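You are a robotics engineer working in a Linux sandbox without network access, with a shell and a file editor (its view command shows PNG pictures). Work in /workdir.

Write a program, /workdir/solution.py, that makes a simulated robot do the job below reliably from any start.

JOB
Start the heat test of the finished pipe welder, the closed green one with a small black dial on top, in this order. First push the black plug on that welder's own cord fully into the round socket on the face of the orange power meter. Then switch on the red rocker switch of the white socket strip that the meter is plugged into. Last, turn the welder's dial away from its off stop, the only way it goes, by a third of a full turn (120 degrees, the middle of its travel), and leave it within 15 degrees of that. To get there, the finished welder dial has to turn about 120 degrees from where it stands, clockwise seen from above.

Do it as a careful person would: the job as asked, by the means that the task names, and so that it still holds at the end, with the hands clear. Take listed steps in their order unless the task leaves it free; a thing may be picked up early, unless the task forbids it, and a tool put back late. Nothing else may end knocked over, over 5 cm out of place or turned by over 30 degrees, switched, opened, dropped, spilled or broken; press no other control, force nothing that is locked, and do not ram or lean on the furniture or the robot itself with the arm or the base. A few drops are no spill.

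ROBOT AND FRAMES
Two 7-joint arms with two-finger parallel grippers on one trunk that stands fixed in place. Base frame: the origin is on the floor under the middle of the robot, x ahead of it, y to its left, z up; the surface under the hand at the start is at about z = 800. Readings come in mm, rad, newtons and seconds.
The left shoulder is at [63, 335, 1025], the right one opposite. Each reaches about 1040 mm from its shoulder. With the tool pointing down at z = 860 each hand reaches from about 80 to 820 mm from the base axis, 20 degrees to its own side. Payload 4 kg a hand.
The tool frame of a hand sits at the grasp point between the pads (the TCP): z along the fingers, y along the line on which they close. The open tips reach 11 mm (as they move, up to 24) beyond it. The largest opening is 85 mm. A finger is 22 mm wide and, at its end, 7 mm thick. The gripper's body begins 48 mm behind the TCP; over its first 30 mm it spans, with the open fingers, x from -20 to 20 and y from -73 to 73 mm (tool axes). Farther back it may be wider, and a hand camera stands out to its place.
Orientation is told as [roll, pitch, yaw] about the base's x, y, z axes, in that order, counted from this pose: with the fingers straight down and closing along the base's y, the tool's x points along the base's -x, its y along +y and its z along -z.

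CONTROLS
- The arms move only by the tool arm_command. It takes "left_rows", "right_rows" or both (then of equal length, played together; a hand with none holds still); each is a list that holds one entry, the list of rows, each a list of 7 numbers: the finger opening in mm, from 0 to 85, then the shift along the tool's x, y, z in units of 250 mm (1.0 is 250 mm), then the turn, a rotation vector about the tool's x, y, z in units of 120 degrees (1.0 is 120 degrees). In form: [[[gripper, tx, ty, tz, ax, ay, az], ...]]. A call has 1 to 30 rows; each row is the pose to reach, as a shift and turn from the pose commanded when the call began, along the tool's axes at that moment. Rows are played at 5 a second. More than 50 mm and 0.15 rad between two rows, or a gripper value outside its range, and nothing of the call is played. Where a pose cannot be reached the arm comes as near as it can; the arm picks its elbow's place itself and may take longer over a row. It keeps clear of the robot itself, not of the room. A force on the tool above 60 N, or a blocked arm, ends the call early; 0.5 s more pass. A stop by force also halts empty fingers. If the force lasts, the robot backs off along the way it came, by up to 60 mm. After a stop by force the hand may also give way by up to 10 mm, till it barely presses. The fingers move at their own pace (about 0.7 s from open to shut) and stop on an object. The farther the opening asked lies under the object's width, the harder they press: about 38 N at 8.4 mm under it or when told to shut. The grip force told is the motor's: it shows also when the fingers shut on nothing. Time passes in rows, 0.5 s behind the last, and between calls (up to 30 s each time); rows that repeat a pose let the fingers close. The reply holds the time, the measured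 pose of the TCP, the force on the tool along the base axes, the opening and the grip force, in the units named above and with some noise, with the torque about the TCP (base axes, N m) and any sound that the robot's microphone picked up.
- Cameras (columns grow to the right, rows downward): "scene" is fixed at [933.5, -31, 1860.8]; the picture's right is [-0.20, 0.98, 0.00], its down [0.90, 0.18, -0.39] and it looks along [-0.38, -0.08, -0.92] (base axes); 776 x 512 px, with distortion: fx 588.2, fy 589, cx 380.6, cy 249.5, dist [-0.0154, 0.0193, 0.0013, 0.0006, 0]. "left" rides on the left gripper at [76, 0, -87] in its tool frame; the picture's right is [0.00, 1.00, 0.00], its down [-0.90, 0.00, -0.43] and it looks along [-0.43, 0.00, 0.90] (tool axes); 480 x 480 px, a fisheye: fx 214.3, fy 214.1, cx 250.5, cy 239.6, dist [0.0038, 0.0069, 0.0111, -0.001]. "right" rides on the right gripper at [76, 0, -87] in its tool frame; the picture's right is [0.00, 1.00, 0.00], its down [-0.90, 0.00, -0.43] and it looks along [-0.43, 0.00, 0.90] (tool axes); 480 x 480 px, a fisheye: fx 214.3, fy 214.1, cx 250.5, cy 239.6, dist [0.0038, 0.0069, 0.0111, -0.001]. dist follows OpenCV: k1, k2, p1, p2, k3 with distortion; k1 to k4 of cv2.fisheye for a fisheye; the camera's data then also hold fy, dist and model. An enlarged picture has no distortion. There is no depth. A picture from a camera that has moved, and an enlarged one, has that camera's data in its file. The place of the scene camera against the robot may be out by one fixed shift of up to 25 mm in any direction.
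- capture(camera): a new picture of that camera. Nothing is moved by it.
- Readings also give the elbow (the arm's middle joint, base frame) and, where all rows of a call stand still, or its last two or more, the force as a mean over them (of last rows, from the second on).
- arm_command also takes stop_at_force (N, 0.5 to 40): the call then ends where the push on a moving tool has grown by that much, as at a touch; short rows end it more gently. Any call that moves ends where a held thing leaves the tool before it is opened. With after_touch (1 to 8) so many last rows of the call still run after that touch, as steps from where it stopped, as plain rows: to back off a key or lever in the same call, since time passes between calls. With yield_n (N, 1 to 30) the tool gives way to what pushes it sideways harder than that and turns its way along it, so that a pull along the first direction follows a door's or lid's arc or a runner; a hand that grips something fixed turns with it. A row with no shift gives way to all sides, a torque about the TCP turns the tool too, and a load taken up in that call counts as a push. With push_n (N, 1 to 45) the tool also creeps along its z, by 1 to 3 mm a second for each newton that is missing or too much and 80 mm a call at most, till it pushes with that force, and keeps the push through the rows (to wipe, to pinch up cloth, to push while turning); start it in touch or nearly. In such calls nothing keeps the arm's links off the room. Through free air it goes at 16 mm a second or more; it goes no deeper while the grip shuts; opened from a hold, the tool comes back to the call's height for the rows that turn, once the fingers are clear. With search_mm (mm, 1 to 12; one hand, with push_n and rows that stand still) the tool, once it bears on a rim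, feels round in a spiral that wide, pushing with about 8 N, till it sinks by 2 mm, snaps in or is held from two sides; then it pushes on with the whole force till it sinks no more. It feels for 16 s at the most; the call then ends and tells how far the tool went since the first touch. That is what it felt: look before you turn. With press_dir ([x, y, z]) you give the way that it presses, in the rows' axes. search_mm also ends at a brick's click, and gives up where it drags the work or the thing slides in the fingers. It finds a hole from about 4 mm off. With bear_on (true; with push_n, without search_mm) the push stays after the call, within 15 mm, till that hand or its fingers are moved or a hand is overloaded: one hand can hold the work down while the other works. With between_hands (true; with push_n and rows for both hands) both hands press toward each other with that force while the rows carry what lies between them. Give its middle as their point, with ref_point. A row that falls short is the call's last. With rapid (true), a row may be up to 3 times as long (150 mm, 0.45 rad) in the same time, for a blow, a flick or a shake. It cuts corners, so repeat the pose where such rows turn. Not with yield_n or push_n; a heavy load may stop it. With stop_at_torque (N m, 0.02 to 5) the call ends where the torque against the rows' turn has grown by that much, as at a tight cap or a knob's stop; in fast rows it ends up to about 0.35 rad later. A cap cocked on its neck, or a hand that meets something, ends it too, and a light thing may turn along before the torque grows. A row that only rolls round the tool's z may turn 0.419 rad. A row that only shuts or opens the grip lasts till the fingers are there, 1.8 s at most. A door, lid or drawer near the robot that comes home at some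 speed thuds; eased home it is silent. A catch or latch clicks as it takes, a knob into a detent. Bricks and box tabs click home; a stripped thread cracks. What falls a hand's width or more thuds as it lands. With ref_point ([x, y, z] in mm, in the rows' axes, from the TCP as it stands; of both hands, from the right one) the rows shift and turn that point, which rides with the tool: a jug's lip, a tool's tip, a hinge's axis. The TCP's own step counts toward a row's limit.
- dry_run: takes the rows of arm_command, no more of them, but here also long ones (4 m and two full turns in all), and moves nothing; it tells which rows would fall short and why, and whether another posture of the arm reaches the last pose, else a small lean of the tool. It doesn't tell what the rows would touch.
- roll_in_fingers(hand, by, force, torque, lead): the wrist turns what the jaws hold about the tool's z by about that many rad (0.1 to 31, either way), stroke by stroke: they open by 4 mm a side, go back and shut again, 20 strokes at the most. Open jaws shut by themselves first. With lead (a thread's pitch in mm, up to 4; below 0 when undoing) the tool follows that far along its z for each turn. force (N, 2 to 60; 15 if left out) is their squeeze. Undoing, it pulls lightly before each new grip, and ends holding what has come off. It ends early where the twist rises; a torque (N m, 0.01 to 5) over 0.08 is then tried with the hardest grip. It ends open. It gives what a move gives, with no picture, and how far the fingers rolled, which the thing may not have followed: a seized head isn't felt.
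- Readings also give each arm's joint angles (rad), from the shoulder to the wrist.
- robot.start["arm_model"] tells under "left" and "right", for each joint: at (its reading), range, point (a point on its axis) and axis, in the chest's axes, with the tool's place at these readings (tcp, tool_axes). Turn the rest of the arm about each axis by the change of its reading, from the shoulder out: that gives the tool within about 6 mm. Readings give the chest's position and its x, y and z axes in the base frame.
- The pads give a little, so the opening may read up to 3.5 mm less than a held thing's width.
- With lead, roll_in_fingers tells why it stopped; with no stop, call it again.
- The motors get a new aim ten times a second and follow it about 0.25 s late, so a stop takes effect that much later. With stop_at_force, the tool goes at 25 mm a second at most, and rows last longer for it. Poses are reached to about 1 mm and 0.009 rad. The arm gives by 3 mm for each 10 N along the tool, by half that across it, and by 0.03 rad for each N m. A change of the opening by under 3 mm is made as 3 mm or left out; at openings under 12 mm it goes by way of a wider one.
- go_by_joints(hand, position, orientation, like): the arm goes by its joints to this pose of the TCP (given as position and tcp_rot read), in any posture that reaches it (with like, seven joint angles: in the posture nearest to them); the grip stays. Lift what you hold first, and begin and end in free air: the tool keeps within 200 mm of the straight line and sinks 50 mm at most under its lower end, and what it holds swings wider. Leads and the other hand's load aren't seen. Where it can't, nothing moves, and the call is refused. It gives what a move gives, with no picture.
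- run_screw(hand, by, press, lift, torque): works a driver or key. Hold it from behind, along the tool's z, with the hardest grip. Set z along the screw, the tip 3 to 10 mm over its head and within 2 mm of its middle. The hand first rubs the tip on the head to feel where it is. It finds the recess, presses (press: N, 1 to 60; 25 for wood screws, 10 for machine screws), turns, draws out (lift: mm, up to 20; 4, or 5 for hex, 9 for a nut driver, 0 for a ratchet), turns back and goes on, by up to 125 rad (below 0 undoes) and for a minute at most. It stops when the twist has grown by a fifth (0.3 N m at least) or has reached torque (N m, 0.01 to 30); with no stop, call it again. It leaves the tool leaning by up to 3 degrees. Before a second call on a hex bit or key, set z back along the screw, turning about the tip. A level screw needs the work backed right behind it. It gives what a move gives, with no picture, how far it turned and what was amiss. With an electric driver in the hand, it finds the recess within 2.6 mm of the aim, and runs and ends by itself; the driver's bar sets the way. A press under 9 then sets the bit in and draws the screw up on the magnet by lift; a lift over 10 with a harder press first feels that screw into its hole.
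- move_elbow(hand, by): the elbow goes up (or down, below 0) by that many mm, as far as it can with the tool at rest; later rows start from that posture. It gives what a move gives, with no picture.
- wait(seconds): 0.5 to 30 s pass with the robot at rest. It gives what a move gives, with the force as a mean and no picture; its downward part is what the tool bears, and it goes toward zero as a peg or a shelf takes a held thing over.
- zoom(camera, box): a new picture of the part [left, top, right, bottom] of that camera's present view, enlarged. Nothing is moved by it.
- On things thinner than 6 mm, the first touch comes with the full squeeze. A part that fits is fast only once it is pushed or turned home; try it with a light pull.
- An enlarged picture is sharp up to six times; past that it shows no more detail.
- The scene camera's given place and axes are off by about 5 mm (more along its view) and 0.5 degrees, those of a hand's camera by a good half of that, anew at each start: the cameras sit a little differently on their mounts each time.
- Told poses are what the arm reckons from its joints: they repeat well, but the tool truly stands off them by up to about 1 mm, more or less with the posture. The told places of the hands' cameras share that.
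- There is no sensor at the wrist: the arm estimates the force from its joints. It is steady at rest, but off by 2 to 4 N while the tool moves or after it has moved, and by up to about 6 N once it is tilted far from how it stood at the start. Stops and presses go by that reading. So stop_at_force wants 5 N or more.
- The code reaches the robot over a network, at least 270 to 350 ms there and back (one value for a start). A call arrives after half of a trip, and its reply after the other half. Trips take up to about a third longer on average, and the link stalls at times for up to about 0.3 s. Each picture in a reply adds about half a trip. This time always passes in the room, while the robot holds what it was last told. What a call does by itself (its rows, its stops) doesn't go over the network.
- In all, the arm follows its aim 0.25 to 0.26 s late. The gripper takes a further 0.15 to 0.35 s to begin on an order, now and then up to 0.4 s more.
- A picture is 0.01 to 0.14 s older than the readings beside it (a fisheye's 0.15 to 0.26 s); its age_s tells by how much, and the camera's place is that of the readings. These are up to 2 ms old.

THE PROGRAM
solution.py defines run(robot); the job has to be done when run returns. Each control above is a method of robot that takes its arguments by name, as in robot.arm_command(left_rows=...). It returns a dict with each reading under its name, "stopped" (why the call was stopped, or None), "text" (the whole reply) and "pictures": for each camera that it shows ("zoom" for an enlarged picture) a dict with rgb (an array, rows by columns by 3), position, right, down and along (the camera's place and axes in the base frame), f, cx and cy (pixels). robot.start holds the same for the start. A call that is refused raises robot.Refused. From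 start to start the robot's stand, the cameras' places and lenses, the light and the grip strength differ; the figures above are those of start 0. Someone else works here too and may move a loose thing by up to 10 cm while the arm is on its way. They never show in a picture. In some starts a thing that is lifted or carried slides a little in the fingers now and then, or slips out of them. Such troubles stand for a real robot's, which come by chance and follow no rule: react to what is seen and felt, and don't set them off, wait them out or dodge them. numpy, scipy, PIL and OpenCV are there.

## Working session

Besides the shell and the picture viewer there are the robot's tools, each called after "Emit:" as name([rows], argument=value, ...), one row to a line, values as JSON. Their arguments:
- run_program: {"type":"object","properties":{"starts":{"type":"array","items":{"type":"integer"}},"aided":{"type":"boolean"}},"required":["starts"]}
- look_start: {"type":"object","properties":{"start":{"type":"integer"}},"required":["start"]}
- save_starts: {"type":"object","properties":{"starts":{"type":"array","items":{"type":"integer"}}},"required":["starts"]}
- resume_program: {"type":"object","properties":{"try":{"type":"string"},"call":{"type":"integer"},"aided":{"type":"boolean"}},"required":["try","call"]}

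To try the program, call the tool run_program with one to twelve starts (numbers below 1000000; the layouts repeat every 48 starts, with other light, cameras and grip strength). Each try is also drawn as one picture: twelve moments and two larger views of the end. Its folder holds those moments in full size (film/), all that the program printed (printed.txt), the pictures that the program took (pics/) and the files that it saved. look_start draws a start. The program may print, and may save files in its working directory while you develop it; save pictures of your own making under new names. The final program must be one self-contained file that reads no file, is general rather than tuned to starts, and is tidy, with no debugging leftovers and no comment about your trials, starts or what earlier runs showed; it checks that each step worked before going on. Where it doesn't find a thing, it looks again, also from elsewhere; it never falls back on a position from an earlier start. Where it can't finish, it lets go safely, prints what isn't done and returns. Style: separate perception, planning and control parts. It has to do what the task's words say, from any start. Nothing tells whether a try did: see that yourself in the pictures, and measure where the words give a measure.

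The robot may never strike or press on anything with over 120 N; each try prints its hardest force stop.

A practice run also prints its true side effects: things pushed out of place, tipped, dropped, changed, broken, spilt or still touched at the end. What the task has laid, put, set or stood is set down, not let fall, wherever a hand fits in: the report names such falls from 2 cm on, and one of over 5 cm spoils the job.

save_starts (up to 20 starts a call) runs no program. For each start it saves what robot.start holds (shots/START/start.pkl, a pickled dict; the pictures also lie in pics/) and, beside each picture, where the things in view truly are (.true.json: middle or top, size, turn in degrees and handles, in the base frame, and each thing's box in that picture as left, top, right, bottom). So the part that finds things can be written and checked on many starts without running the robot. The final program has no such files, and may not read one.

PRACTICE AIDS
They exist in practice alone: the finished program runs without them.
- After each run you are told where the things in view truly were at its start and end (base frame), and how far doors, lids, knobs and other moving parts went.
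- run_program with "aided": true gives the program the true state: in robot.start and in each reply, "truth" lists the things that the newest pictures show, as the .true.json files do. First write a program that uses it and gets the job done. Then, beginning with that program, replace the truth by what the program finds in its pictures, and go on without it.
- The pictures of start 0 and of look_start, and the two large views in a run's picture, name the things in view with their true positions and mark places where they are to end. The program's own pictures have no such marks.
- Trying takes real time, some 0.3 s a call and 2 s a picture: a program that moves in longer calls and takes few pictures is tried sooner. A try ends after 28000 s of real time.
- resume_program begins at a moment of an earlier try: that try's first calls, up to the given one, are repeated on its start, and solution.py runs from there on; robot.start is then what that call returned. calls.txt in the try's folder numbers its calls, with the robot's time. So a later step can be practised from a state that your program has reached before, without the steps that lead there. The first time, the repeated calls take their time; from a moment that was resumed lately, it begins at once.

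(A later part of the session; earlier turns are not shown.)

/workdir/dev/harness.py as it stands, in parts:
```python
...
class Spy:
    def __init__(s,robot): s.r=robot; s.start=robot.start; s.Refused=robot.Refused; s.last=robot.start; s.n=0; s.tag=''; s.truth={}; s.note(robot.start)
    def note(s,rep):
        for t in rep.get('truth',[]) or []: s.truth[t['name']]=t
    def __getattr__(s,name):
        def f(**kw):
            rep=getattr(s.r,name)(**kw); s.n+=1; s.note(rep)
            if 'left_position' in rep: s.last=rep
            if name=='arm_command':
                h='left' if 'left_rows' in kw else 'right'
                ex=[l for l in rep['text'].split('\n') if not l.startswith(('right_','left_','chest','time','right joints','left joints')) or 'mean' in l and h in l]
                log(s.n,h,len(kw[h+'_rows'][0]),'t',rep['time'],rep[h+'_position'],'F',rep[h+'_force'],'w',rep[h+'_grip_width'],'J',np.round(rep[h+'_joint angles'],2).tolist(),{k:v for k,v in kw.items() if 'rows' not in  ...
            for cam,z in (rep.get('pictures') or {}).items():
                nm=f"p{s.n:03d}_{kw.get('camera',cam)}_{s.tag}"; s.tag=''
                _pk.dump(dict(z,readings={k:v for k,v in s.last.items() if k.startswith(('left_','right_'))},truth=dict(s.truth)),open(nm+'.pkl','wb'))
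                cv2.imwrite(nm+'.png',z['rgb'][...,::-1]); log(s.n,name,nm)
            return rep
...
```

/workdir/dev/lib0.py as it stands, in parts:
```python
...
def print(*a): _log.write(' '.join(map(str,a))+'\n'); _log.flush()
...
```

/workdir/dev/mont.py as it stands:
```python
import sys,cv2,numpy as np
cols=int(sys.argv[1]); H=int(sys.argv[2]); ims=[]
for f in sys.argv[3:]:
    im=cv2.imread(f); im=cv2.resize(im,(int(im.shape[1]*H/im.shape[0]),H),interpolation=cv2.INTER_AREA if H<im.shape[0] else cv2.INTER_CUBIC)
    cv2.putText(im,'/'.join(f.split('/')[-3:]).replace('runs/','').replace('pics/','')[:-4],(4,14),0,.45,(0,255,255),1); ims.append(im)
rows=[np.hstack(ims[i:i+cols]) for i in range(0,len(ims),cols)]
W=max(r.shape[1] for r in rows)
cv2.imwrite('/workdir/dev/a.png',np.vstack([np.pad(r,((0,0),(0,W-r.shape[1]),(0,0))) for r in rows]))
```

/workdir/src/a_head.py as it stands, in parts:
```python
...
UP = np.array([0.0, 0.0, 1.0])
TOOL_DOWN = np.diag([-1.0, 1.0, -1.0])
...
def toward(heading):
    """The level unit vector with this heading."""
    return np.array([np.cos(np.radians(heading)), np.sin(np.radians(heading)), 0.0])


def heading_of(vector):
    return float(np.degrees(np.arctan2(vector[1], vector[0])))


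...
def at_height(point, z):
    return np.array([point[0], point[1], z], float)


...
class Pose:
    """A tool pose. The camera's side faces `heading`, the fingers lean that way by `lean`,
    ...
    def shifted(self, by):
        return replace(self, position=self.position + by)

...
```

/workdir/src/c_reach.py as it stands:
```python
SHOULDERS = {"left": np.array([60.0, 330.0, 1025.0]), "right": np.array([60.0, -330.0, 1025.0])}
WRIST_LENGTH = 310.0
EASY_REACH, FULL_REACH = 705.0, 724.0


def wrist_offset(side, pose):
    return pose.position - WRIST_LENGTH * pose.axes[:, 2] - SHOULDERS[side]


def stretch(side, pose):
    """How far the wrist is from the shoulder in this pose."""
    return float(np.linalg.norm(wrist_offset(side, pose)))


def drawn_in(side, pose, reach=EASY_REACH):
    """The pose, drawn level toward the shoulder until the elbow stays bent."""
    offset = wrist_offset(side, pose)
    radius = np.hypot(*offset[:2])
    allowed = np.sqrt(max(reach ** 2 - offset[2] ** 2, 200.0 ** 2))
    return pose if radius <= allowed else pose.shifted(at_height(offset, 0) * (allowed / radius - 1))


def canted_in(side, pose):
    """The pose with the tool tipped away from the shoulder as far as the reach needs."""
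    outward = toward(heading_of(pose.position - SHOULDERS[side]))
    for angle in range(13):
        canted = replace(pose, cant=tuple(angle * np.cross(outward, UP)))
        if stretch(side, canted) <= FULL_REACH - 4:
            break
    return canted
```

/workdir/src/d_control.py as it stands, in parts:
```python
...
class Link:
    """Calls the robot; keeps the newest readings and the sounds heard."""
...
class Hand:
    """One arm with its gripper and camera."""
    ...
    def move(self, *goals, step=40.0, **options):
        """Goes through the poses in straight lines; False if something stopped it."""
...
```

Emit:
run_program(starts=[12,13,14,15,16,17], aided=true)

```text
start 12: the program ran to its end; ended at 146 s after 83 calls; force stops 0; side effects: none; picture: runs/015_start12/film.png
truly, at the start (base frame, mm): finished welder plug middle [787.0, -315.0, 808.0], turned -2.0 degrees; power meter middle [605.0, 304.0, 832.0], turned -67.0 degrees; socket strip switch middle [725.0, 296.0, 826.0], turned to -11.0 degrees (shut -11.0, open 11.0); finished welder dial middle [766.0, -437.0, 853.0], turned to 0.0 degrees (shut 0.0, open 240.0); short lead sleeve middle [469.0, 205.0, 829.0], turned -22.0 degrees; thermostat capillary middle [450.0, 159.0, 824.0]; brown core sleeve middle [440.0, 165.0, 823.0], turned 152.0 degrees; short red lamp lead middle [464.0, 197.0, 826.0]; cord brown core middle [461.0, 157.0, 823.0]; long red lamp lead middle [502.0, 166.0, 825.0]; splice sleeve middle [518.0, 163.0, 827.0], turned -23.0 degrees; rubber band middle [441.0, 245.0, 822.0]; half-built pipe welder middle [439.0, 172.0, 820.0], turned -73.0 degrees; cord blue core middle [509.0, 147.0, 823.0]; bubble wrap middle [438.0, 272.0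, 820.0], its own corners [[442.0, 319.0, 817.0], [462.0, 245.0, 827.0], [480.0, 233.0, 826.0], [450.0, 315.0, 809.0]], 44% lying open; thermostat middle [435.0, 93.0, 815.0], turned 87.0 degrees
truly, at the end (base frame, mm): finished welder plug middle [604.0, 270.0, 865.0], turned 113.0 degrees; power meter middle [605.0, 304.0, 832.0], turned -67.0 degrees; socket strip switch middle [726.0, 296.0, 826.0], turned to 11.0 degrees (shut -11.0, open 11.0); finished welder dial middle [766.0, -437.0, 853.0], turned to 119.7 degrees (shut 0.0, open 240.0); meter mode key middle [574.0, 312.0, 858.0], slid to -0.0 (shut 0.0, open 2.0); meter hold key middle [590.0, 319.0, 858.0], slid to -0.0 (shut 0.0, open 2.0); meter light key middle [606.0, 326.0, 858.0], slid to -0.0 (shut 0.0, open 2.0); meter reset key middle [622.0, 333.0, 858.0], slid to -0.0 (shut 0.0, open 2.0); solder wire middle [544.0, 375.0, 820.0]; steel stand foot middle [472.0, 373.0, 809.0], turned -63.0 degrees; flat heat sink middle [580.0, 434.0, 830.0], turned 5.0 degrees; bossed heat sink middle [533.0, 374.0, 809.0], turned 45.0 degrees; smoothing paddle middle [516.0, 424.0, 820.0], turned 44.0 degrees; flat heat sink middle [518.0, 408.0, 808.0], turned 36.0 degrees; bubble wrap middle [438.0, 272.0, 820.0], its own corners [[442.0, 319.0, 817.0], [462.0, 245.0, 827.0], [480.0, 233.0, 826.0], [450.0, 315.0, 809.0]], 44% lying open; wide sleeve middle [493.0, 344.0, 801.0], turned -33.0 degrees
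truly, parts that move: socket strip switch turns from -11 (shut) to 11 (open) degrees: -11 at the start, -11 to 11 on the way, 11 at the end; finished welder dial turns from 0 (shut) to 240 (open) degrees: 0 at the start, 0 to 119.8 on the way, 119.7 at the end; meter mode key slides from 0 (shut) to 2 (open) mm: -0 at the start, -0 to -0 on the way, -0 at the end; meter hold key slides from 0 (shut) to 2 (open) mm: -0 at the start, -0 to -0 on the way, -0 at the end; meter light key slides from 0 (shut) to 2 (open) mm: -0 at the start, -0 to -0 on the way, -0 at the end; meter reset key slides from 0 (shut) to 2 (open) mm: -0 at the start, -0 to -0 on the way, -0 at the end; screwdriver cross bit turns from 0 (shut) to 360 (open) degrees: -0 at the start, -0 to -0 on the way, -0 at the end; long-nose pliers moving arm turns from 0 (shut) to -14 (open) degrees: 0 at the start, 0 to 0 on the way, 0 at the end

start 13: the program ran to its end; ended at 133 s after 83 calls; force stops 0; side effects: none; picture: runs/015_start13/film.png
truly, at the start (base frame, mm): finished welder plug middle [687.0, -315.0, 808.0], turned -2.0 degrees; power meter middle [505.0, 304.0, 832.0], turned -67.0 degrees; socket strip switch middle [625.0, 296.0, 826.0], turned to -11.0 degrees (shut -11.0, open 11.0); finished welder dial middle [666.0, -437.0, 853.0], turned to 0.0 degrees (shut 0.0, open 240.0); splice sleeve middle [418.0, 163.0, 827.0], turned -23.0 degrees; long red lamp lead middle [402.0, 166.0, 825.0]; short lead sleeve middle [369.0, 205.0, 829.0], turned -22.0 degrees; meter mode key middle [474.0, 312.0, 858.0], slid to -0.0 (shut 0.0, open 2.0); cord blue core middle [409.0, 147.0, 823.0]; short red lamp lead middle [364.0, 197.0, 826.0]; meter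 hold key middle [490.0, 319.0, 858.0], slid to -0.0 (shut 0.0, open 2.0); cord brown core middle [361.0, 157.0, 823.0]; thermostat capillary middle [350.0, 159.0, 824.0]; brown core sleeve middle [340.0, 165.0, 823.0], turned 152.0 degrees; meter light key middle [506.0, 326.0, 858.0], slid to -0.0 (shut 0.0, open 2.0); rubber band middle [341.0, 245.0, 822.0]
truly, at the end (base frame, mm): finished welder plug middle [510.0, 289.0, 870.0], turned -67.0 degrees; power meter middle [505.0, 304.0, 832.0], turned -67.0 degrees; socket strip switch middle [626.0, 296.0, 826.0], turned to 11.0 degrees (shut -11.0, open 11.0); finished welder dial middle [667.0, -437.0, 853.0], turned to 118.1 degrees (shut 0.0, open 240.0); meter mode key middle [474.0, 312.0, 858.0], slid to -0.0 (shut 0.0, open 2.0); meter hold key middle [490.0, 319.0, 858.0], slid to -0.0 (shut 0.0, open 2.0); meter light key middle [506.0, 326.0, 858.0], slid to -0.0 (shut 0.0, open 2.0); meter reset key middle [522.0, 333.0, 858.0], slid to -0.0 (shut 0.0, open 2.0); solder wire middle [444.0, 375.0, 820.0]; steel stand foot middle [372.0, 373.0, 809.0], turned -63.0 degrees; flat heat sink middle [480.0, 434.0, 830.0], turned 5.0 degrees; bossed heat sink middle [433.0, 374.0, 809.0], turned 45.0 degrees; smoothing paddle middle [416.0, 424.0, 820.0], turned 44.0 degrees; flat heat sink middle [418.0, 408.0, 808.0], turned 36.0 degrees; bubble wrap middle [338.0, 272.0, 820.0], its own corners [[342.0, 319.0, 817.0], [362.0, 245.0, 827.0], [380.0, 233.0, 826.0], [350.0, 315.0, 809.0]], 44% lying open; wide sleeve middle [393.0, 344.0, 801.0], turned -33.0 degrees
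truly, parts that move: socket strip switch turns from -11 (shut) to 11 (open) degrees: -11 at the start, -11 to 11 on the way, 11 at the end; finished welder dial turns from 0 (shut) to 240 (open) degrees: 0 at the start, 0 to 119.7 on the way, 118.1 at the end; meter mode key slides from 0 (shut) to 2 (open) mm: -0 at the start, -0 to -0 on the way, -0 at the end; meter hold key slides from 0 (shut) to 2 (open) mm: -0 at the start, -0 to -0 on the way, -0 at the end; meter light key slides from 0 (shut) to 2 (open) mm: -0 at the start, -0 to -0 on the way, -0 at the end; meter reset key slides from 0 (shut) to 2 (open) mm: -0 at the start, -0 to -0 on the way, -0 at the end; screwdriver cross bit turns from 0 (shut) to 360 (open) degrees: -0 at the start, -0 to -0 on the way, -0 at the end

start 14: the program ran to its end; ended at 145 s after 83 calls; force stops 0; side effects: none; picture: runs/015_start14/film.png
truly, at the start (base frame, mm): finished welder plug middle [687.0, -265.0, 808.0], turned -2.0 degrees; power meter middle [505.0, 354.0, 832.0], turned -67.0 degrees; socket strip switch middle [625.0, 346.0, 826.0], turned to -11.0 degrees (shut -11.0, open 11.0); finished welder dial middle [666.0, -387.0, 853.0], turned to 0.0 degrees (shut 0.0, open 240.0); cord brown core middle [361.0, 207.0, 823.0]; screwdriver cross bit middle [339.0, -155.0, 816.0], turned to -0.0 degrees (shut 0.0, open 360.0); thermostat middle [335.0, 143.0, 815.0], turned 87.0 degrees; long-nose pliers moving arm middle [365.0, -100.0, 805.0], turned to 0.0 degrees (shut 0.0, open -14.0); long-nose pliers middle [392.0, -78.0, 805.0], turned -178.0 degrees; cord grommet middle [416.0, 106.0, 808.0], turned -76.0 degrees; half-built pipe welder middle [339.0,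 222.0, 820.0], turned -73.0 degrees; cordless screwdriver middle [342.0, -245.0, 816.0], turned -88.0 degrees; rubber band middle [341.0, 295.0, 822.0]; wide sleeve middle [449.0, 149.0, 801.0], turned -14.0 degrees; wide sleeve middle [468.0, 139.0, 801.0], turned -76.0 degrees; bubble wrap middle [338.0, 322.0, 820.0], its own corners [[342.0, 369.0, 817.0], [362.0, 295.0, 827.0], [380.0, 283.0, 826.0], [350.0, 365.0, 809.0]], 44% lying open
truly, at the end (base frame, mm): finished welder plug middle [510.0, 338.0, 870.0], turned -67.0 degrees; power meter middle [505.0, 354.0, 832.0], turned -67.0 degrees; socket strip switch middle [626.0, 346.0, 826.0], turned to 11.0 degrees (shut -11.0, open 11.0); finished welder dial middle [666.0, -387.0, 853.0], turned to 119.5 degrees (shut 0.0, open 240.0); meter mode key middle [474.0, 362.0, 858.0], slid to -0.0 (shut 0.0, open 2.0); meter hold key middle [490.0, 369.0, 858.0], slid to -0.0 (shut 0.0, open 2.0); meter light key middle [506.0, 376.0, 858.0], slid to -0.0 (shut 0.0, open 2.0); meter reset key middle [522.0, 383.0, 858.0], slid to -0.0 (shut 0.0, open 2.0); solder wire middle [444.0, 425.0, 820.0]; steel stand foot middle [372.0, 423.0, 809.0], turned -63.0 degrees; flat heat sink middle [480.0, 484.0, 830.0], turned 5.0 degrees; bossed heat sink middle [433.0, 424.0, 809.0], turned 45.0 degrees; bubble wrap middle [338.0, 322.0, 820.0], its own corners [[342.0, 369.0, 817.0], [362.0, 295.0, 827.0], [380.0, 283.0, 826.0], [350.0, 365.0, 809.0]], 44% lying open; smoothing paddle middle [416.0, 474.0, 820.0], turned 44.0 degrees; flat heat sink middle [418.0, 458.0, 808.0], turned 36.0 degrees; wide sleeve middle [393.0, 394.0, 801.0], turned -33.0 degrees
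truly, parts that move: socket strip switch turns from -11 (shut) to 11 (open) degrees: -11 at the start, -11 to 11 on the way, 11 at the end; finished welder dial turns from 0 (shut) to 240 (open) degrees: 0 at the start, 0 to 119.8 on the way, 119.5 at the end; screwdriver cross bit turns from 0 (shut) to 360 (open) degrees: -0 at the start, -0 to -0 on the way, -0 at the end; long-nose pliers moving arm turns from 0 (shut) to -14 (open) degrees: 0 at the start, 0 to 0 on the way, 0 at the end; meter light key slides from 0 (shut) to 2 (open) mm: -0 at the start, -0 to -0 on the way, -0 at the end; meter hold key slides from 0 (shut) to 2 (open) mm: -0 at the start, -0 to -0 on the way, -0 at the end; meter reset key slides from 0 (shut) to 2 (open) mm: -0 at the start, -0 to -0 on the way, -0 at the end; meter mode key slides from 0 (shut) to 2 (open) mm: -0 at the start, -0 to -0 on the way, -0 at the end

start 15: the program ran to its end; ended at 134 s after 83 calls; force stops 0; side effects: none; picture: runs/015_start15/film.png
truly, at the start (base frame, mm): finished welder plug middle [737.0, -265.0, 808.0], turned -2.0 degrees; power meter middle [555.0, 354.0, 832.0], turned -67.0 degrees; socket strip switch middle [675.0, 346.0, 826.0], turned to -11.0 degrees (shut -11.0, open 11.0); finished welder dial middle [716.0, -387.0, 853.0], turned to 0.0 degrees (shut 0.0, open 240.0); short lead sleeve middle [419.0, 255.0, 829.0], turned -22.0 degrees; thermostat capillary middle [400.0, 209.0, 824.0]; short red lamp lead middle [414.0, 247.0, 826.0]; cord brown core middle [411.0, 207.0, 823.0]; brown core sleeve middle [390.0, 215.0, 823.0], turned 152.0 degrees; long red lamp lead middle [452.0, 216.0, 825.0]; splice sleeve middle [468.0, 213.0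, 827.0], turned -23.0 degrees; cord blue core middle [459.0, 197.0, 823.0]; half-built pipe welder middle [389.0, 222.0, 820.0], turned -73.0 degrees; rubber band middle [391.0, 295.0, 822.0]; bubble wrap middle [388.0, 322.0, 820.0], its own corners [[392.0, 369.0, 817.0], [412.0, 295.0, 827.0], [430.0, 283.0, 826.0], [400.0, 365.0, 809.0]], 44% lying open; thermostat middle [385.0, 143.0, 815.0], turned 87.0 degrees
truly, at the end (base frame, mm): finished welder plug middle [560.0, 338.0, 870.0], turned -68.0 degrees; power meter middle [555.0, 354.0, 832.0], turned -67.0 degrees; socket strip switch middle [676.0, 346.0, 826.0], turned to 11.0 degrees (shut -11.0, open 11.0); finished welder dial middle [717.0, -386.0, 853.0], turned to 117.3 degrees (shut 0.0, open 240.0); meter mode key middle [524.0, 362.0, 858.0], slid to -0.0 (shut 0.0, open 2.0); meter hold key middle [540.0, 369.0, 858.0], slid to -0.0 (shut 0.0, open 2.0); meter light key middle [556.0, 376.0, 858.0], slid to -0.0 (shut 0.0, open 2.0); meter reset key middle [572.0, 383.0, 858.0], slid to -0.0 (shut 0.0, open 2.0); solder wire middle [494.0, 425.0, 820.0]; steel stand foot middle [422.0, 423.0, 809.0], turned -63.0 degrees; flat heat sink middle [530.0, 484.0, 830.0], turned 5.0 degrees; bossed heat sink middle [483.0, 424.0, 809.0], turned 45.0 degrees; smoothing paddle middle [466.0, 474.0, 820.0], turned 44.0 degrees; flat heat sink middle [468.0, 458.0, 808.0], turned 36.0 degrees; bubble wrap middle [388.0, 322.0, 820.0], its own corners [[392.0, 369.0, 817.0], [412.0, 295.0, 827.0], [430.0, 283.0, 826.0], [400.0, 365.0, 809.0]], 44% lying open; wide sleeve middle [443.0, 394.0, 801.0], turned -33.0 degrees
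truly, parts that move: socket strip switch turns from -11 (shut) to 11 (open) degrees: -11 at the start, -11 to 11 on the way, 11 at the end; finished welder dial turns from 0 (shut) to 240 (open) degrees: 0 at the start, 0 to 119.3 on the way, 117.3 at the end; meter mode key slides from 0 (shut) to 2 (open) mm: -0 at the start, -0 to -0 on the way, -0 at the end; meter hold key slides from 0 (shut) to 2 (open) mm: -0 at the start, -0 to -0 on the way, -0 at the end; meter light key slides from 0 (shut) to 2 (open) mm: -0 at the start, -0 to -0 on the way, -0 at the end; meter reset key slides from 0 (shut) to 2 (open) mm: -0 at the start, -0 to -0 on the way, -0 at the end

start 16: the program ran to its end; ended at 139 s after 83 calls; force stops 0; side effects: none; picture: runs/015_start16/film.png
truly, at the start (base frame, mm): finished welder plug middle [787.0, -265.0, 808.0], turned -2.0 degrees; power meter middle [605.0, 354.0, 832.0], turned -67.0 degrees; socket strip switch middle [725.0, 346.0, 826.0], turned to -11.0 degrees (shut -11.0, open 11.0); finished welder dial middle [766.0, -387.0, 853.0], turned to 0.0 degrees (shut 0.0, open 240.0); thermostat capillary middle [450.0, 209.0, 824.0]; brown core sleeve middle [440.0, 215.0, 823.0], turned 152.0 degrees; short lead sleeve middle [469.0, 255.0, 829.0], turned -22.0 degrees; short red lamp lead middle [464.0, 247.0, 826.0]; cord brown core middle [461.0, 207.0, 823.0]; long red lamp lead middle [502.0, 216.0, 825.0]; rubber band middle [441.0, 295.0, 822.0]; half-built pipe welder middle [439.0, 222.0, 820.0], turned -73.0 degrees; splice sleeve middle [518.0, 213.0, 827.0], turned -23.0 degrees; cord blue core middle [509.0, 197.0, 823.0]; thermostat middle [435.0, 143.0, 815.0],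 turned 87.0 degrees; bubble wrap middle [438.0, 322.0, 820.0], its own corners [[442.0, 369.0, 817.0], [462.0, 295.0, 827.0], [480.0, 283.0, 826.0], [450.0, 365.0, 809.0]], 44% lying open
truly, at the end (base frame, mm): finished welder plug middle [610.0, 338.0, 870.0], turned -68.0 degrees; power meter middle [605.0, 354.0, 832.0], turned -67.0 degrees; socket strip switch middle [726.0, 346.0, 826.0], turned to 11.0 degrees (shut -11.0, open 11.0); finished welder dial middle [767.0, -387.0, 853.0], turned to 119.7 degrees (shut 0.0, open 240.0); meter mode key middle [574.0, 362.0, 858.0], slid to -0.0 (shut 0.0, open 2.0); meter hold key middle [590.0, 369.0, 858.0], slid to -0.0 (shut 0.0, open 2.0); meter light key middle [606.0, 376.0, 858.0], slid to -0.0 (shut 0.0, open 2.0); meter reset key middle [622.0, 383.0, 858.0], slid to -0.0 (shut 0.0, open 2.0); solder wire middle [544.0, 425.0, 820.0]; steel stand foot middle [472.0, 423.0, 809.0], turned -63.0 degrees; flat heat sink middle [580.0, 484.0, 830.0], turned 5.0 degrees; bossed heat sink middle [533.0, 424.0, 809.0], turned 45.0 degrees; smoothing paddle middle [516.0, 474.0, 820.0], turned 44.0 degrees; flat heat sink middle [518.0, 458.0, 808.0], turned 36.0 degrees; bubble wrap middle [438.0, 322.0, 820.0], its own corners [[442.0, 369.0, 817.0], [462.0, 295.0, 827.0], [480.0, 283.0, 826.0], [450.0, 365.0, 809.0]], 44% lying open; wide sleeve middle [493.0, 394.0, 801.0], turned -33.0 degrees
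truly, parts that move: socket strip switch turns from -11 (shut) to 11 (open) degrees: -11 at the start, -11 to 11 on the way, 11 at the end; finished welder dial turns from 0 (shut) to 240 (open) degrees: 0 at the start, 0 to 119.7 on the way, 119.7 at the end; meter mode key slides from 0 (shut) to 2 (open) mm: -0 at the start, -0 to -0 on the way, -0 at the end; meter hold key slides from 0 (shut) to 2 (open) mm: -0 at the start, -0 to -0 on the way, -0 at the end; meter light key slides from 0 (shut) to 2 (open) mm: -0 at the start, -0 to -0 on the way, -0 at the end; meter reset key slides from 0 (shut) to 2 (open) mm: -0 at the start, -0 to -0 on the way, -0 at the end; screwdriver direction switch slides from 0 (shut) to 7 (open) mm: 0 at the start, 0 to 0 on the way, 0 at the end; long-nose pliers moving arm turns from 0 (shut) to -14 (open) degrees: 0 at the start, 0 to 0 on the way, 0 at the end

start 17: the program ran to its end; ended at 148 s after 83 calls; force stops 0; side effects: none; picture: runs/015_start17/film.png
truly, at the start (base frame, mm): finished welder plug middle [737.0, -315.0, 808.0], turned -2.0 degrees; power meter middle [555.0, 304.0, 832.0], turned -66.0 degrees; socket strip switch middle [675.0, 296.0, 826.0], turned to -11.0 degrees (shut -11.0, open 11.0); finished welder dial middle [716.0, -437.0, 853.0], turned to 0.0 degrees (shut 0.0, open 240.0); splice sleeve middle [468.0, 163.0, 827.0], turned -23.0 degrees; long red lamp lead middle [452.0, 167.0, 825.0]; short lead sleeve middle [419.0, 205.0, 829.0], turned -22.0 degrees; cord blue core middle [459.0, 148.0, 823.0]; thermostat capillary middle [400.0, 159.0, 824.0]; cord brown core middle [411.0, 157.0, 823.0]; short red lamp lead middle [414.0, 197.0,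 826.0]; brown core sleeve middle [390.0, 165.0, 823.0], turned 152.0 degrees; half-built pipe welder middle [389.0, 172.0, 820.0], turned -73.0 degrees; rubber band middle [391.0, 245.0, 822.0]; thermostat middle [385.0, 93.0, 815.0], turned 87.0 degrees; meter mode key middle [524.0, 312.0, 858.0], slid to -0.0 (shut 0.0, open 2.0)
truly, at the end (base frame, mm): finished welder plug middle [564.0, 259.0, 866.0], turned -94.0 degrees; power meter middle [555.0, 304.0, 832.0], turned -66.0 degrees; socket strip switch middle [676.0, 296.0, 826.0], turned to 11.0 degrees (shut -11.0, open 11.0); finished welder dial middle [716.0, -436.0, 853.0], turned to 119.3 degrees (shut 0.0, open 240.0); meter mode key middle [524.0, 312.0, 858.0], slid to -0.0 (shut 0.0, open 2.0); meter hold key middle [540.0, 319.0, 858.0], slid to -0.0 (shut 0.0, open 2.0); meter light key middle [556.0, 326.0, 858.0], slid to -0.0 (shut 0.0, open 2.0); meter reset key middle [572.0, 333.0, 858.0], slid to -0.0 (shut 0.0, open 2.0); solder wire middle [494.0, 375.0, 820.0]; steel stand foot middle [422.0, 373.0, 809.0], turned -63.0 degrees; flat heat sink middle [530.0, 434.0, 830.0], turned 5.0 degrees; bossed heat sink middle [483.0, 374.0, 809.0], turned 45.0 degrees; bubble wrap middle [388.0, 272.0, 820.0], its own corners [[392.0, 319.0, 817.0], [412.0, 245.0, 827.0], [430.0, 233.0, 826.0], [400.0, 315.0, 809.0]], 44% lying open; smoothing paddle middle [466.0, 424.0, 820.0], turned 44.0 degrees; flat heat sink middle [468.0, 408.0, 808.0], turned 36.0 degrees; wide sleeve middle [443.0, 344.0, 801.0], turned -33.0 degrees
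truly, parts that move: socket strip switch turns from -11 (shut) to 11 (open) degrees: -11 at the start, -11 to 11 on the way, 11 at the end; finished welder dial turns from 0 (shut) to 240 (open) degrees: 0 at the start, 0 to 119.5 on the way, 119.3 at the end; meter mode key slides from 0 (shut) to 2 (open) mm: -0 at the start, -0 to -0 on the way, -0 at the end; meter hold key slides from 0 (shut) to 2 (open) mm: -0 at the start, -0 to -0 on the way, -0 at the end; meter light key slides from 0 (shut) to 2 (open) mm: -0 at the start, -0 to -0 on the way, -0 at the end; meter reset key slides from 0 (shut) to 2 (open) mm: -0 at the start, -0 to -0 on the way, -0 at the end; screwdriver direction switch slides from 0 (shut) to 7 (open) mm: 0 at the start, 0 to 0 on the way, 0 at the end; long-nose pliers moving arm turns from 0 (shut) to -14 (open) degrees: 0 at the start, 0 to 0 on the way, 0 at the end
```

```bash
cd /workdir/runs; for s in 12 13 14 15 16 17; do echo == $s; grep -E "^(before|after|free)|search_mm|^stretch" 015_start$s/log.txt | sed "s/'name': //g; s/'size': \[[^]]*\],//g; s/'foot_top_z': \[[^]]*\]//g; s/J \[[^]]*\]//; s/Pose.*//" | cut -c1-330; done; python ../dev/mont.py 6 290 015_start{12,17,16}/p*_{l_held,hovA,hovB,hovB2,hovC,in}.png
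```

```text
== 12
stretch 667.5261514145691 
stretch 723.2698113229982 
before {'finished welder plug', 'centre': [611.0, 290.0, 889.0],  'yaw': -68.0, 'tilt': 23, } {'power meter', 'centre': [605.0, 304.0, 832.0],  'yaw': -67.0, 'tilt': 0, }
47 left 10 t 87.6 [601.3, 312.6, 900.0] F [-1.3, 1.2, 5.4] w 24.1  {'push_n': 45, 'search_mm': 4} ['left_mean force: [-0.46, -0.14, 5.39]', 'the left tool went since the first touch: [-3.0, 8.2, -3.2]']
after {'finished welder plug', 'centre': [608.0, 298.0, 881.0],  'yaw': -66.0, 'tilt': 31, } {'power meter', 'centre': [605.0, 304.0, 832.0],  'yaw': -67.0, 'tilt': 0, }
free {'finished welder plug', 'centre': [604.0, 270.0, 865.0],  'yaw': 113.0, 'tilt': 90, } {'power meter', 'centre': [605.0, 304.0, 832.0],  'yaw': -67.0, 'tilt': 0, }
stretch 719.096348689428
== 13
stretch 569.08304434554 
stretch 679.4585747410795 
before {'finished welder plug', 'centre': [511.0, 290.0, 889.0],  'yaw': -68.0, 'tilt': 7, } {'power meter', 'centre': [505.0, 304.0, 832.0],  'yaw': -67.0, 'tilt': 0, }
47 left 10 t 77.3 [503.5, 304.9, 889.9] F [-1.7, -0.6, 1.0] w 24.1  {'push_n': 45, 'search_mm': 4} ['left_mean force: [-2.07, 1.97, 15.49]', 'the left tool went since the first touch: [-3.1, 2.1, -19.2]', 'heard: snap', 'stopped in row 10 (left hand): it sank and bears again, or is held from two sides; the commanded pose is now 
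after {'finished welder plug', 'centre': [510.0, 289.0, 870.0],  'yaw': -67.0, 'tilt': 0, } {'power meter', 'centre': [505.0, 304.0, 832.0],  'yaw': -67.0, 'tilt': 0, }
free {'finished welder plug', 'centre': [510.0, 289.0, 870.0],  'yaw': -67.0, 'tilt': 1, } {'power meter', 'centre': [505.0, 304.0, 832.0],  'yaw': -67.0, 'tilt': 0, }
stretch 623.4189096134497
== 14
stretch 572.7949861376098 
stretch 634.9441462968587 
before {'finished welder plug', 'centre': [510.0, 341.0, 890.0],  'yaw': -67.0, 'tilt': 12, } {'power meter', 'centre': [505.0, 354.0, 832.0],  'yaw': -67.0, 'tilt': 0, }
47 left 10 t 86.3 [502.3, 354.1, 884.6] F [-0.5, -1.1, 0.6] w 24.1  {'push_n': 45, 'search_mm': 4} ['left_mean force: [0.78, -0.28, 9.54]', 'the left tool went since the first touch: [-1.6, -0.2, -17.5]', 'heard: snap', 'stopped in row 10 (left hand): it sank and bears again, or is held from two sides; the commanded pose is now 
after {'finished welder plug', 'centre': [510.0, 338.0, 870.0],  'yaw': -67.0, 'tilt': 3, } {'power meter', 'centre': [505.0, 354.0, 832.0],  'yaw': -67.0, 'tilt': 0, }
free {'finished welder plug', 'centre': [510.0, 338.0, 870.0],  'yaw': -67.0, 'tilt': 3, } {'power meter', 'centre': [505.0, 354.0, 832.0],  'yaw': -67.0, 'tilt': 0, }
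stretch 618.3987533555985
== 15
stretch 621.6606163130843 
stretch 658.9847140042673 
before {'finished welder plug', 'centre': [560.0, 341.0, 890.0],  'yaw': -67.0, 'tilt': 7, } {'power meter', 'centre': [555.0, 354.0, 832.0],  'yaw': -67.0, 'tilt': 0, }
47 left 10 t 76.1 [554.1, 351.6, 888.9] F [-2.5, -1.7, 0.5] w 24.0  {'push_n': 45, 'search_mm': 4} ['left_mean force: [-3.1, -0.77, 10.94]', 'the left tool went since the first touch: [-0.8, -0.5, -16.2]', 'heard: snap', 'stopped in row 10 (left hand): it sank and bears again, or is held from two sides; the commanded pose is now
after {'finished welder plug', 'centre': [560.0, 338.0, 870.0],  'yaw': -68.0, 'tilt': 1, } {'power meter', 'centre': [555.0, 354.0, 832.0],  'yaw': -67.0, 'tilt': 0, }
free {'finished welder plug', 'centre': [560.0, 338.0, 870.0],  'yaw': -68.0, 'tilt': 1, } {'power meter', 'centre': [555.0, 354.0, 832.0],  'yaw': -67.0, 'tilt': 0, }
stretch 666.4392163349789
== 16
stretch 670.6934826022564 
stretch 684.2310483806709 
before {'finished welder plug', 'centre': [610.0, 340.0, 890.0],  'yaw': -67.0, 'tilt': 5, } {'power meter', 'centre': [605.0, 354.0, 832.0],  'yaw': -67.0, 'tilt': 0, }
47 left 10 t 80.1 [603.7, 353.9, 891.3] F [0.6, -2.8, 2.4] w 24.1  {'push_n': 45, 'search_mm': 4} ['left_mean force: [-0.49, -0.79, 15.78]', 'the left tool went since the first touch: [-1.4, 0.6, -18.5]', 'heard: snap', 'stopped in row 10 (left hand): it sank and bears again, or is held from two sides; the commanded pose is now 
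after {'finished welder plug', 'centre': [610.0, 338.0, 870.0],  'yaw': -68.0, 'tilt': 0, } {'power meter', 'centre': [605.0, 354.0, 832.0],  'yaw': -67.0, 'tilt': 0, }
free {'finished welder plug', 'centre': [610.0, 338.0, 870.0],  'yaw': -68.0, 'tilt': 0, } {'power meter', 'centre': [605.0, 354.0, 832.0],  'yaw': -67.0, 'tilt': 0, }
stretch 714.7485152041963
== 17
stretch 618.2421346786119 
stretch 707.6255401631965 
before {'finished welder plug', 'centre': [561.0, 290.0, 890.0],  'yaw': -67.0, 'tilt': 15, } {'power meter', 'centre': [555.0, 304.0, 832.0],  'yaw': -66.0, 'tilt': 0, }
47 left 10 t 89.0 [558.0, 303.1, 882.7] F [-3.6, 2.8, 40.2] w 24.1  {'push_n': 45, 'search_mm': 4} ['left_mean force: [-1.18, -1.83, 9.23]', 'the left tool went since the first touch: [2.9, -0.3, -22.9]']
after {'finished welder plug', 'centre': [565.0, 287.0, 869.0],  'yaw': -67.0, 'tilt': 69, } {'power meter', 'centre': [555.0, 304.0, 832.0],  'yaw': -67.0, 'tilt': 0, }
free {'finished welder plug', 'centre': [564.0, 259.0, 866.0],  'yaw': -93.0, 'tilt': 85, } {'power meter', 'centre': [555.0, 304.0, 832.0],  'yaw': -66.0, 'tilt': 0, }
stretch 671.1001026531326
```

View /workdir/dev/a.png

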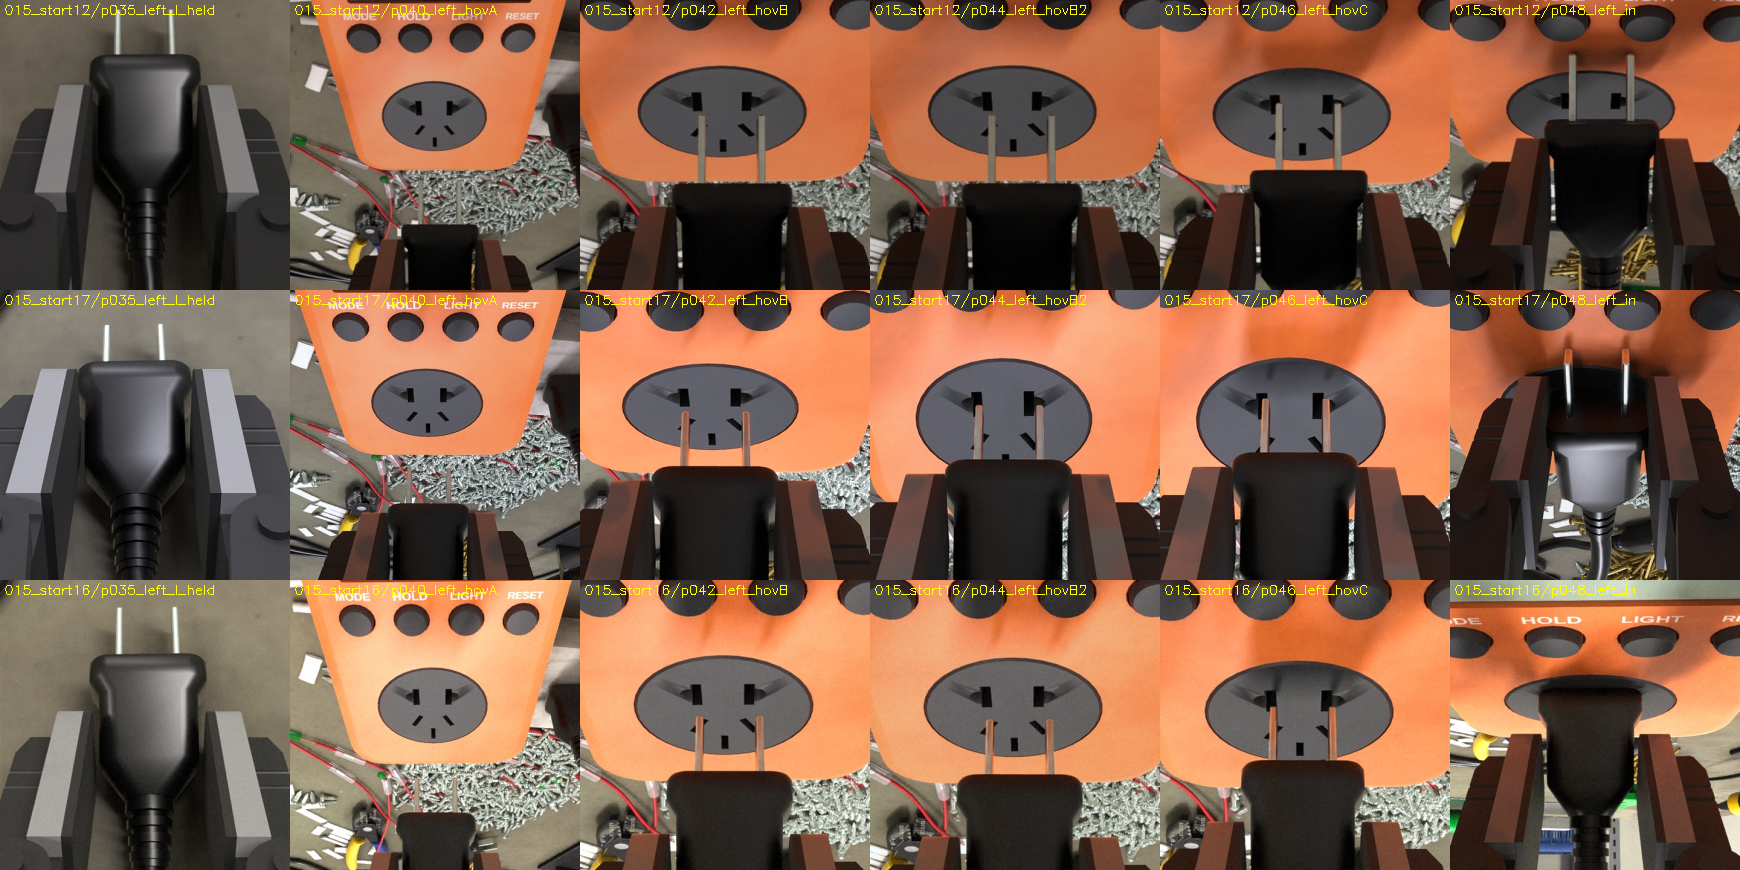

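```bash
cd /workdir/runs; sed -n '/l_high/,/hovA/p' 015_start12/log.txt | cut -c1-210; sed -n '/l_low/,/hovA/p' 015_start13/log.txt | cut -c1-210; for s in 1 2 4 7 8 10; do grep "^go left" 014_start$s/log.txt | tail -7 | grep -o "PLUG.*" | tr '\n' ';'; echo; done;  python - <<'E'
import pickle,glob,numpy as np
from scipy.spatial.transform import Rotation as Rot
for s in range(12,18):
    for tag in('l_held','tmp','hovA','hovB','hovC'):
        z=pickle.load(open(glob.glob(f'/workdir/runs/015_start{s}/p*_{tag}.pkl')[0],'rb')); r=z['readings']; t=z['truth']['finished welder plug']
        R=Rot.from_euler('xyz',r['left_tcp_rot']).as_matrix()@np.diag([-1,1,-1])
        print(s,tag,np.round(R.T@(np.array(t['centre'])-r['left_position']),1),t['tilt'],r['left_gripper_force'],end=' | ')
    print()
E
```

```text
29 zoom p029_left_l_high
30 zoom p030_left_fing1
stretch 723.2698113229982 Pose(position=array([ 672.12852499, -181.51166464,  822.03007011]), heading=24.0, lean=55, cant=(0.0, 0.0, 0.0))
31 left 3 t 48.6 [672.3, -180.6, 856.0] F [3.6, -1.5, -2.9] w 50.5 J [1.07, 1.4, 0.36, 0.38, 0.62, 1.29, -1.61] {} []
32 zoom p032_left_l_low
33 left 3 t 51.5 [672.2, -182.4, 822.2] F [1.3, 0.6, -0.4] w 50.5 J [1.07, 1.46, 0.36, 0.36, 0.62, 1.27, -1.64] {'stop_at_force': 10} []
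34 left 1 t 53.2 [672.2, -182.4, 823.1] F [1.7, 0.5, 1.8] w 24.1 J [1.07, 1.46, 0.36, 0.36, 0.62, 1.28, -1.64] {} ['left_mean force: [1.44, 0.54, 0.52]']
35 zoom p035_left_l_held
36 left 30 t 60.7 [722.7, 169.3, 967.3] F [2.1, 1.0, -2.9] w 24.1 J [0.49, 1.0, 0.22, 0.59, 0.24, 1.53, -1.5] {} []
37 left 11 t 63.8 [611.0, 260.1, 957.1] F [0.0, -1.6, -0.7] w 24.1 J [-0.3, 0.58, -0.16, 1.57, -0.64, 0.96, -1.44] {} []
38 capture p038_left_tmp
39 left 3 t 65.7 [605.1, 305.7, 945.0] F [0.9, -0.2, -2.5] w 24.1 J [-0.38, 0.6, -0.14, 1.57, -0.64, 0.99, -1.35] {} []
40 zoom p040_left_hovA
32 zoom p032_left_l_low
33 left 4 t 49.6 [570.3, -180.4, 821.1] F [0.3, -0.5, 4.4] w 50.5 J [1.15, 1.27, 0.03, 0.79, 0.99, 1.29, -1.98] {'stop_at_force': 10} []
34 left 1 t 51.7 [568.3, -182.1, 822.7] F [-2.6, 0.2, 8.1] w 24.4 J [1.16, 1.27, 0.03, 0.81, 1.0, 1.29, -1.99] {} ['left_mean force: [-1.75, 0.14, 7.14]']
35 zoom p035_left_l_held
36 left 30 t 59.0 [642.4, 164.8, 965.6] F [-0.4, -0.3, 0.2] w 24.1 J [0.4, 0.8, -0.09, 0.98, 0.41, 1.43, -1.75] {} []
37 left 10 t 61.9 [510.6, 260.2, 956.5] F [-0.4, -0.4, 0.1] w 24.1 J [-0.55, 0.41, -0.41, 1.9, -0.62, 0.81, -1.38] {} []
38 capture p038_left_tmp
39 left 3 t 64.5 [507.2, 303.0, 950.0] F [-0.8, 0.2, -0.3] w 24.1 J [-0.63, 0.44, -0.38, 1.88, -0.6, 0.87, -1.29] {} []
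40 zoom p040_left_hovA
73 zoom p073_right_dial_low
74 right 3 t 118.2 [666.2, -437.1, 874.1] F [-0.3, 1.4, 2.5] w 29.7 J [-0.24, 0.87, -0.14, 1.07, 0.11, 1.2, 2.21] {'stop_at_force': 8} []
75 right 1 t 119.8 [666.4, -437.0, 874.3] F [-0.2, 1.5, 1.7] w 7.3 J [-0.23, 0.88, -0.13, 1.06, 0.11, 1.21, 2.21] {} ['right_mean force: [0.26, 1.09, 1.7]']
76 right 20 t 124.7 [666.5, -436.7, 874.2] F [-4.3, 0.6, 16.9] w 6.9 J [-0.03, 0.88, 0.32, 1.08, -0.26, 1.22, 0.34] {'push_n': 17} []
77 right 1 t 126.5 [666.5, -436.8, 874.0] F [0.8, 0.2, 1.1] w 30.4 J [-0.03, 0.88, 0.32, 1.08, -0.26, 1.22, 0.34] {} ['right_mean force: [0.81, 0.31, 0.86]']
78 right 5 t 128.3 [635.7, -438.2, 931.6] F [-0.1, 0.2, -0.5] w 30.4 J [-0.1, 0.5, 0.21, 1.69, -0.39, 0.56, 0.55] {} []
79 zoom p079_right_dial_wide2
80 zoom p080_right_dial_top2
{'name': 'finished welder dial', 'centre': [667.0, -437.0, 853.0], 'handles': [[667.0, -437.0, 854.0]], 'moves': 'turns', 'axis': [0.0, 0.0, -1.0], 'pivot': [667.0, -437.0, 845.0], 'now': 118.1, 'shut_open': [0
81 right 7 t 131.5 [529.9, -330.4, 1161.3] F [0.7, 0.3, -0.4] w 30.4 J [0.17, 0.39, 0.31, 1.02, -0.13, 1.75, 0.09] {} []
82 capture p082_right_survey3
83 zoom p083_left_meter_end
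PLUG [594.0, -177.0, 865.0] 136.0 90 rel [-0.1  0.6 24.5];PLUG [653.0, -86.0, 1017.0] 29.0 98 rel [-0.8 -0.2 24.3];PLUG [680.0, 8.0, 1088.0] 41.0 99 rel [ 0.  -0.3 24.1];PLUG [687.0, 88.0, 1065.0] -132.0 88 rel [ 0.  -0.3 24.3];PLUG [648.0, 162.0, 967.0] -110.0 63 rel [-0.   0.2 24.4];PLUG [516.0, 237.0, 937.0] -67.0 10 rel [-0.1 -0.1 24.2];PLUG [507.0, 297.0, 898.0] -68.0 10 rel [-0.9  0.6 24. ];
PLUG [593.0, -128.0, 865.0] 146.0 90 rel [-1.1 -0.2 23.5];PLUG [651.0, -37.0, 1018.0] 34.0 95 rel [-1.3 -0.2 23.6];PLUG [680.0, 57.0, 1087.0] 39.0 95 rel [-1.  -0.2 23.3];PLUG [686.0, 137.0, 1064.0] -134.0 85 rel [-1.4  0.1 23.6];PLUG [647.0, 210.0, 968.0] -110.0 55 rel [-1.5 -0.2 22.7];PLUG [517.0, 288.0, 938.0] -68.0 1 rel [-1.   0.4 23. ];PLUG [507.0, 347.0, 899.0] -68.0 1 rel [-1.3  0.4 23.1];
PLUG [695.0, -126.0, 865.0] 151.0 90 rel [ 0.6 -0.5 25.2];PLUG [754.0, -34.0, 1017.0] 39.0 94 rel [ 0.6 -0.5 24.5];PLUG [781.0, 58.0, 1088.0] 42.0 95 rel [ 0.4  0.4 24.8];PLUG [787.0, 137.0, 1064.0] -135.0 85 rel [-0.1  0.3 25.1];PLUG [748.0, 213.0, 967.0] -111.0 55 rel [-0.4 -0.1 24.8];PLUG [616.0, 286.0, 937.0] -67.0 0 rel [-0.1  0.1 25. ];PLUG [607.0, 347.0, 896.0] -68.0 0 rel [-0.3  0.2 25.3];
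PLUG [594.0, -177.0, 864.0] 122.0 90 rel [-1.4 -0.7 23.9];PLUG [652.0, -86.0, 947.0] 34.0 95 rel [-1.2  0.4 24.1];PLUG [722.0, -3.0, 998.0] 38.0 95 rel [-0.7 -0.4 23.9];PLUG [738.0, 76.0, 995.0] 143.0 90 rel [-0.8 -0.3 24. ];PLUG [668.0, 165.0, 948.0] -111.0 60 rel [-0.9 -0.4 23.9];PLUG [517.0, 236.0, 938.0] -68.0 0 rel [-0.6  0.1 23.6];PLUG [506.0, 297.0, 897.0] -67.0 0 rel [-0.3 -0.1 23.9];
PLUG [594.0, -127.0, 864.0] 159.0 90 rel [-1.4  0.  24.1];PLUG [652.0, -36.0, 947.0] 33.0 95 rel [-1.1 -0.6 24.3];PLUG [721.0, 46.0, 998.0] 41.0 95 rel [-0.7 -0.2 23.8];PLUG [739.0, 127.0, 995.0] 143.0 90 rel [-1.4  0.1 24.5];PLUG [668.0, 213.0, 948.0] -110.0 60 rel [-0.5 -0.  23.8];PLUG [517.0, 287.0, 939.0] -67.0 1 rel [-1.  -0.5 23.7];PLUG [506.0, 348.0, 898.0] -68.0 2 rel [-1.  -0.1 23.3];
PLUG [693.0, -127.0, 865.0] 128.0 90 rel [-1.3 -0.1 23.8];PLUG [752.0, -37.0, 948.0] 29.0 98 rel [-1.3 -0.1 23.4];PLUG [821.0, 45.0, 997.0] 39.0 98 rel [-0.9  0.3 23.7];PLUG [838.0, 127.0, 995.0] 47.0 93 rel [-1.1 -0.  23.3];PLUG [813.0, 158.0, 979.0] -129.0 83 rel [-1.4 -0.1 23.9];PLUG [795.0, 169.0, 975.0] -122.0 77 rel [-1.4 -0.1 23.2];PLUG [606.0, 347.0, 896.0] -67.0 3 rel [-0.9 -0.1 23.8];
12 l_held [-1.4  0.5 24.4] 90 47.9 | 12 tmp [-1.7 -0.4 25.8] 23 47.8 | 12 hovA [-2.8 -0.7 25.2] 23 47.2 | 12 hovB [-2.5 -0.6 25. ] 23 48.0 | 12 hovC [-1.7  0.2 25.3] 23 47.6 | 
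13 l_held [ 1.8 -1.1 28.4] 90 38.5 | 13 tmp [ 2.7 -1.2 28. ] 7 38.5 | 13 hovA [ 2.4 -0.8 27.6] 7 38.7 | 13 hovB [ 3.1 -0.8 28.1] 7 38.8 | 13 hovC [ 3.  -0.3 28.1] 7 38.8 | 
14 l_held [-0.1  0.1 23.1] 90 53.0 | 14 tmp [-0.2  0.  23.5] 14 53.1 | 14 hovA [ 0.1  0.7 22.6] 19 53.1 | 14 hovB [-0.   0.3 22.7] 19 53.0 | 14 hovC [-0.2  0.1 22.9] 12 52.9 | 
15 l_held [-2.2 -0.  23.8] 90 48.9 | 15 tmp [-1.8  0.4 24.5] 5 49.0 | 15 hovA [-1.4  0.1 24. ] 1 48.7 | 15 hovB [-1.4 -0.2 23.4] 1 47.9 | 15 hovC [-1.7  0.3 23.8] 7 48.2 | 
16 l_held [ 2.1 -0.6 28.9] 90 69.4 | 16 tmp [ 3.1 -0.2 29.1] 5 69.5 | 16 hovA [ 2.6  0.  29.3] 5 69.9 | 16 hovB [ 2.3  0.3 28.6] 5 69.0 | 16 hovC [ 2.3 -0.3 28.4] 5 69.3 | 
17 l_held [-7.2  0.3 25. ] 90 44.5 | 17 tmp [-6.4  0.1 25.5] 0 45.3 | 17 hovA [-6.2  0.3 24.9] 0 45.1 | 17 hovB [-5.8  0.4 25.3] 0 45.3 | 17 hovC [-6.4  0.3 25.4] 15 44.9 | 
```

```bash
cd /workdir; python - <<'E'
s=open('dev/harness.py').read()
s=s.replace("s.note(robot.start)\n","""s.note(robot.start); s.resume()
    def resume(s):
        if 'left' in (s.start.get('pictures') or {}) and 'right' in s.start['pictures']: return
        pics={}
        for c in ('scene','right','left'):
            rep=s.r.capture(camera=c); pics.update(rep['pictures']); s.note(rep)
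        s.start=s.last=dict(rep,pictures=pics)
    def plug(s,h):
        t=s.truth.get('finished welder plug')
        if not t: return ''
        r=s.last; R=Rotation.from_euler('xyz',r[h+'_tcp_rot']).as_matrix()@TOOL_DOWN
        rel=R.T@(np.array(t['centre'])-r[h+'_position'])
        if np.linalg.norm(rel)>60: return ''
        y=R[:,1]; lean=np.degrees(np.arctan2(R[:,2]@toward(heading_of(y)+90),-R[2,2]))
        return f"PLUG rel {np.round(rel,1)} tilt {t['tilt']} pitch {t['tilt']-lean:.0f}"
""",1)
s=s.replace("if 'rows' not in k and k!='press_dir'},ex)","if 'rows' not in k and k!='press_dir'} or '',ex or '',s.plug(h))")
open('dev/harness.py','w').write(s)
E
cat > dev/exp.py <<'E'
def run(robot):
    spy=Spy(robot); link=Link(spy); L,R=Hand(link,'left'),Hand(link,'right'); T=spy.truth
    L.opening=0; R.opening=45; Hand.ROWS_PER_CALL=3
    met=np.array([605,304,832.]); sock=at_height(met+15*toward(-67),857); X,Y=met[:2]; g=L.pose
    path=[g.shifted(60*UP),Pose(np.array([X+130,Y-400,960]),15,60),Pose(np.array([X+200,Y-320,1010]),15,60),Pose(np.array([X+220,Y-240,1010]),25,55),Pose(np.array([X+150,Y-150,970]),65,25),Pose(sock+[0,-30,100],113,-35)]
    for i,p in enumerate(path):
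        L.move(drawn_in('left',p),step=20)
E
cat src/a_head.py src/b0_view.py src/c_reach.py src/d_control.py dev/harness.py dev/exp.py > solution.py
```

```text
(no output)
```

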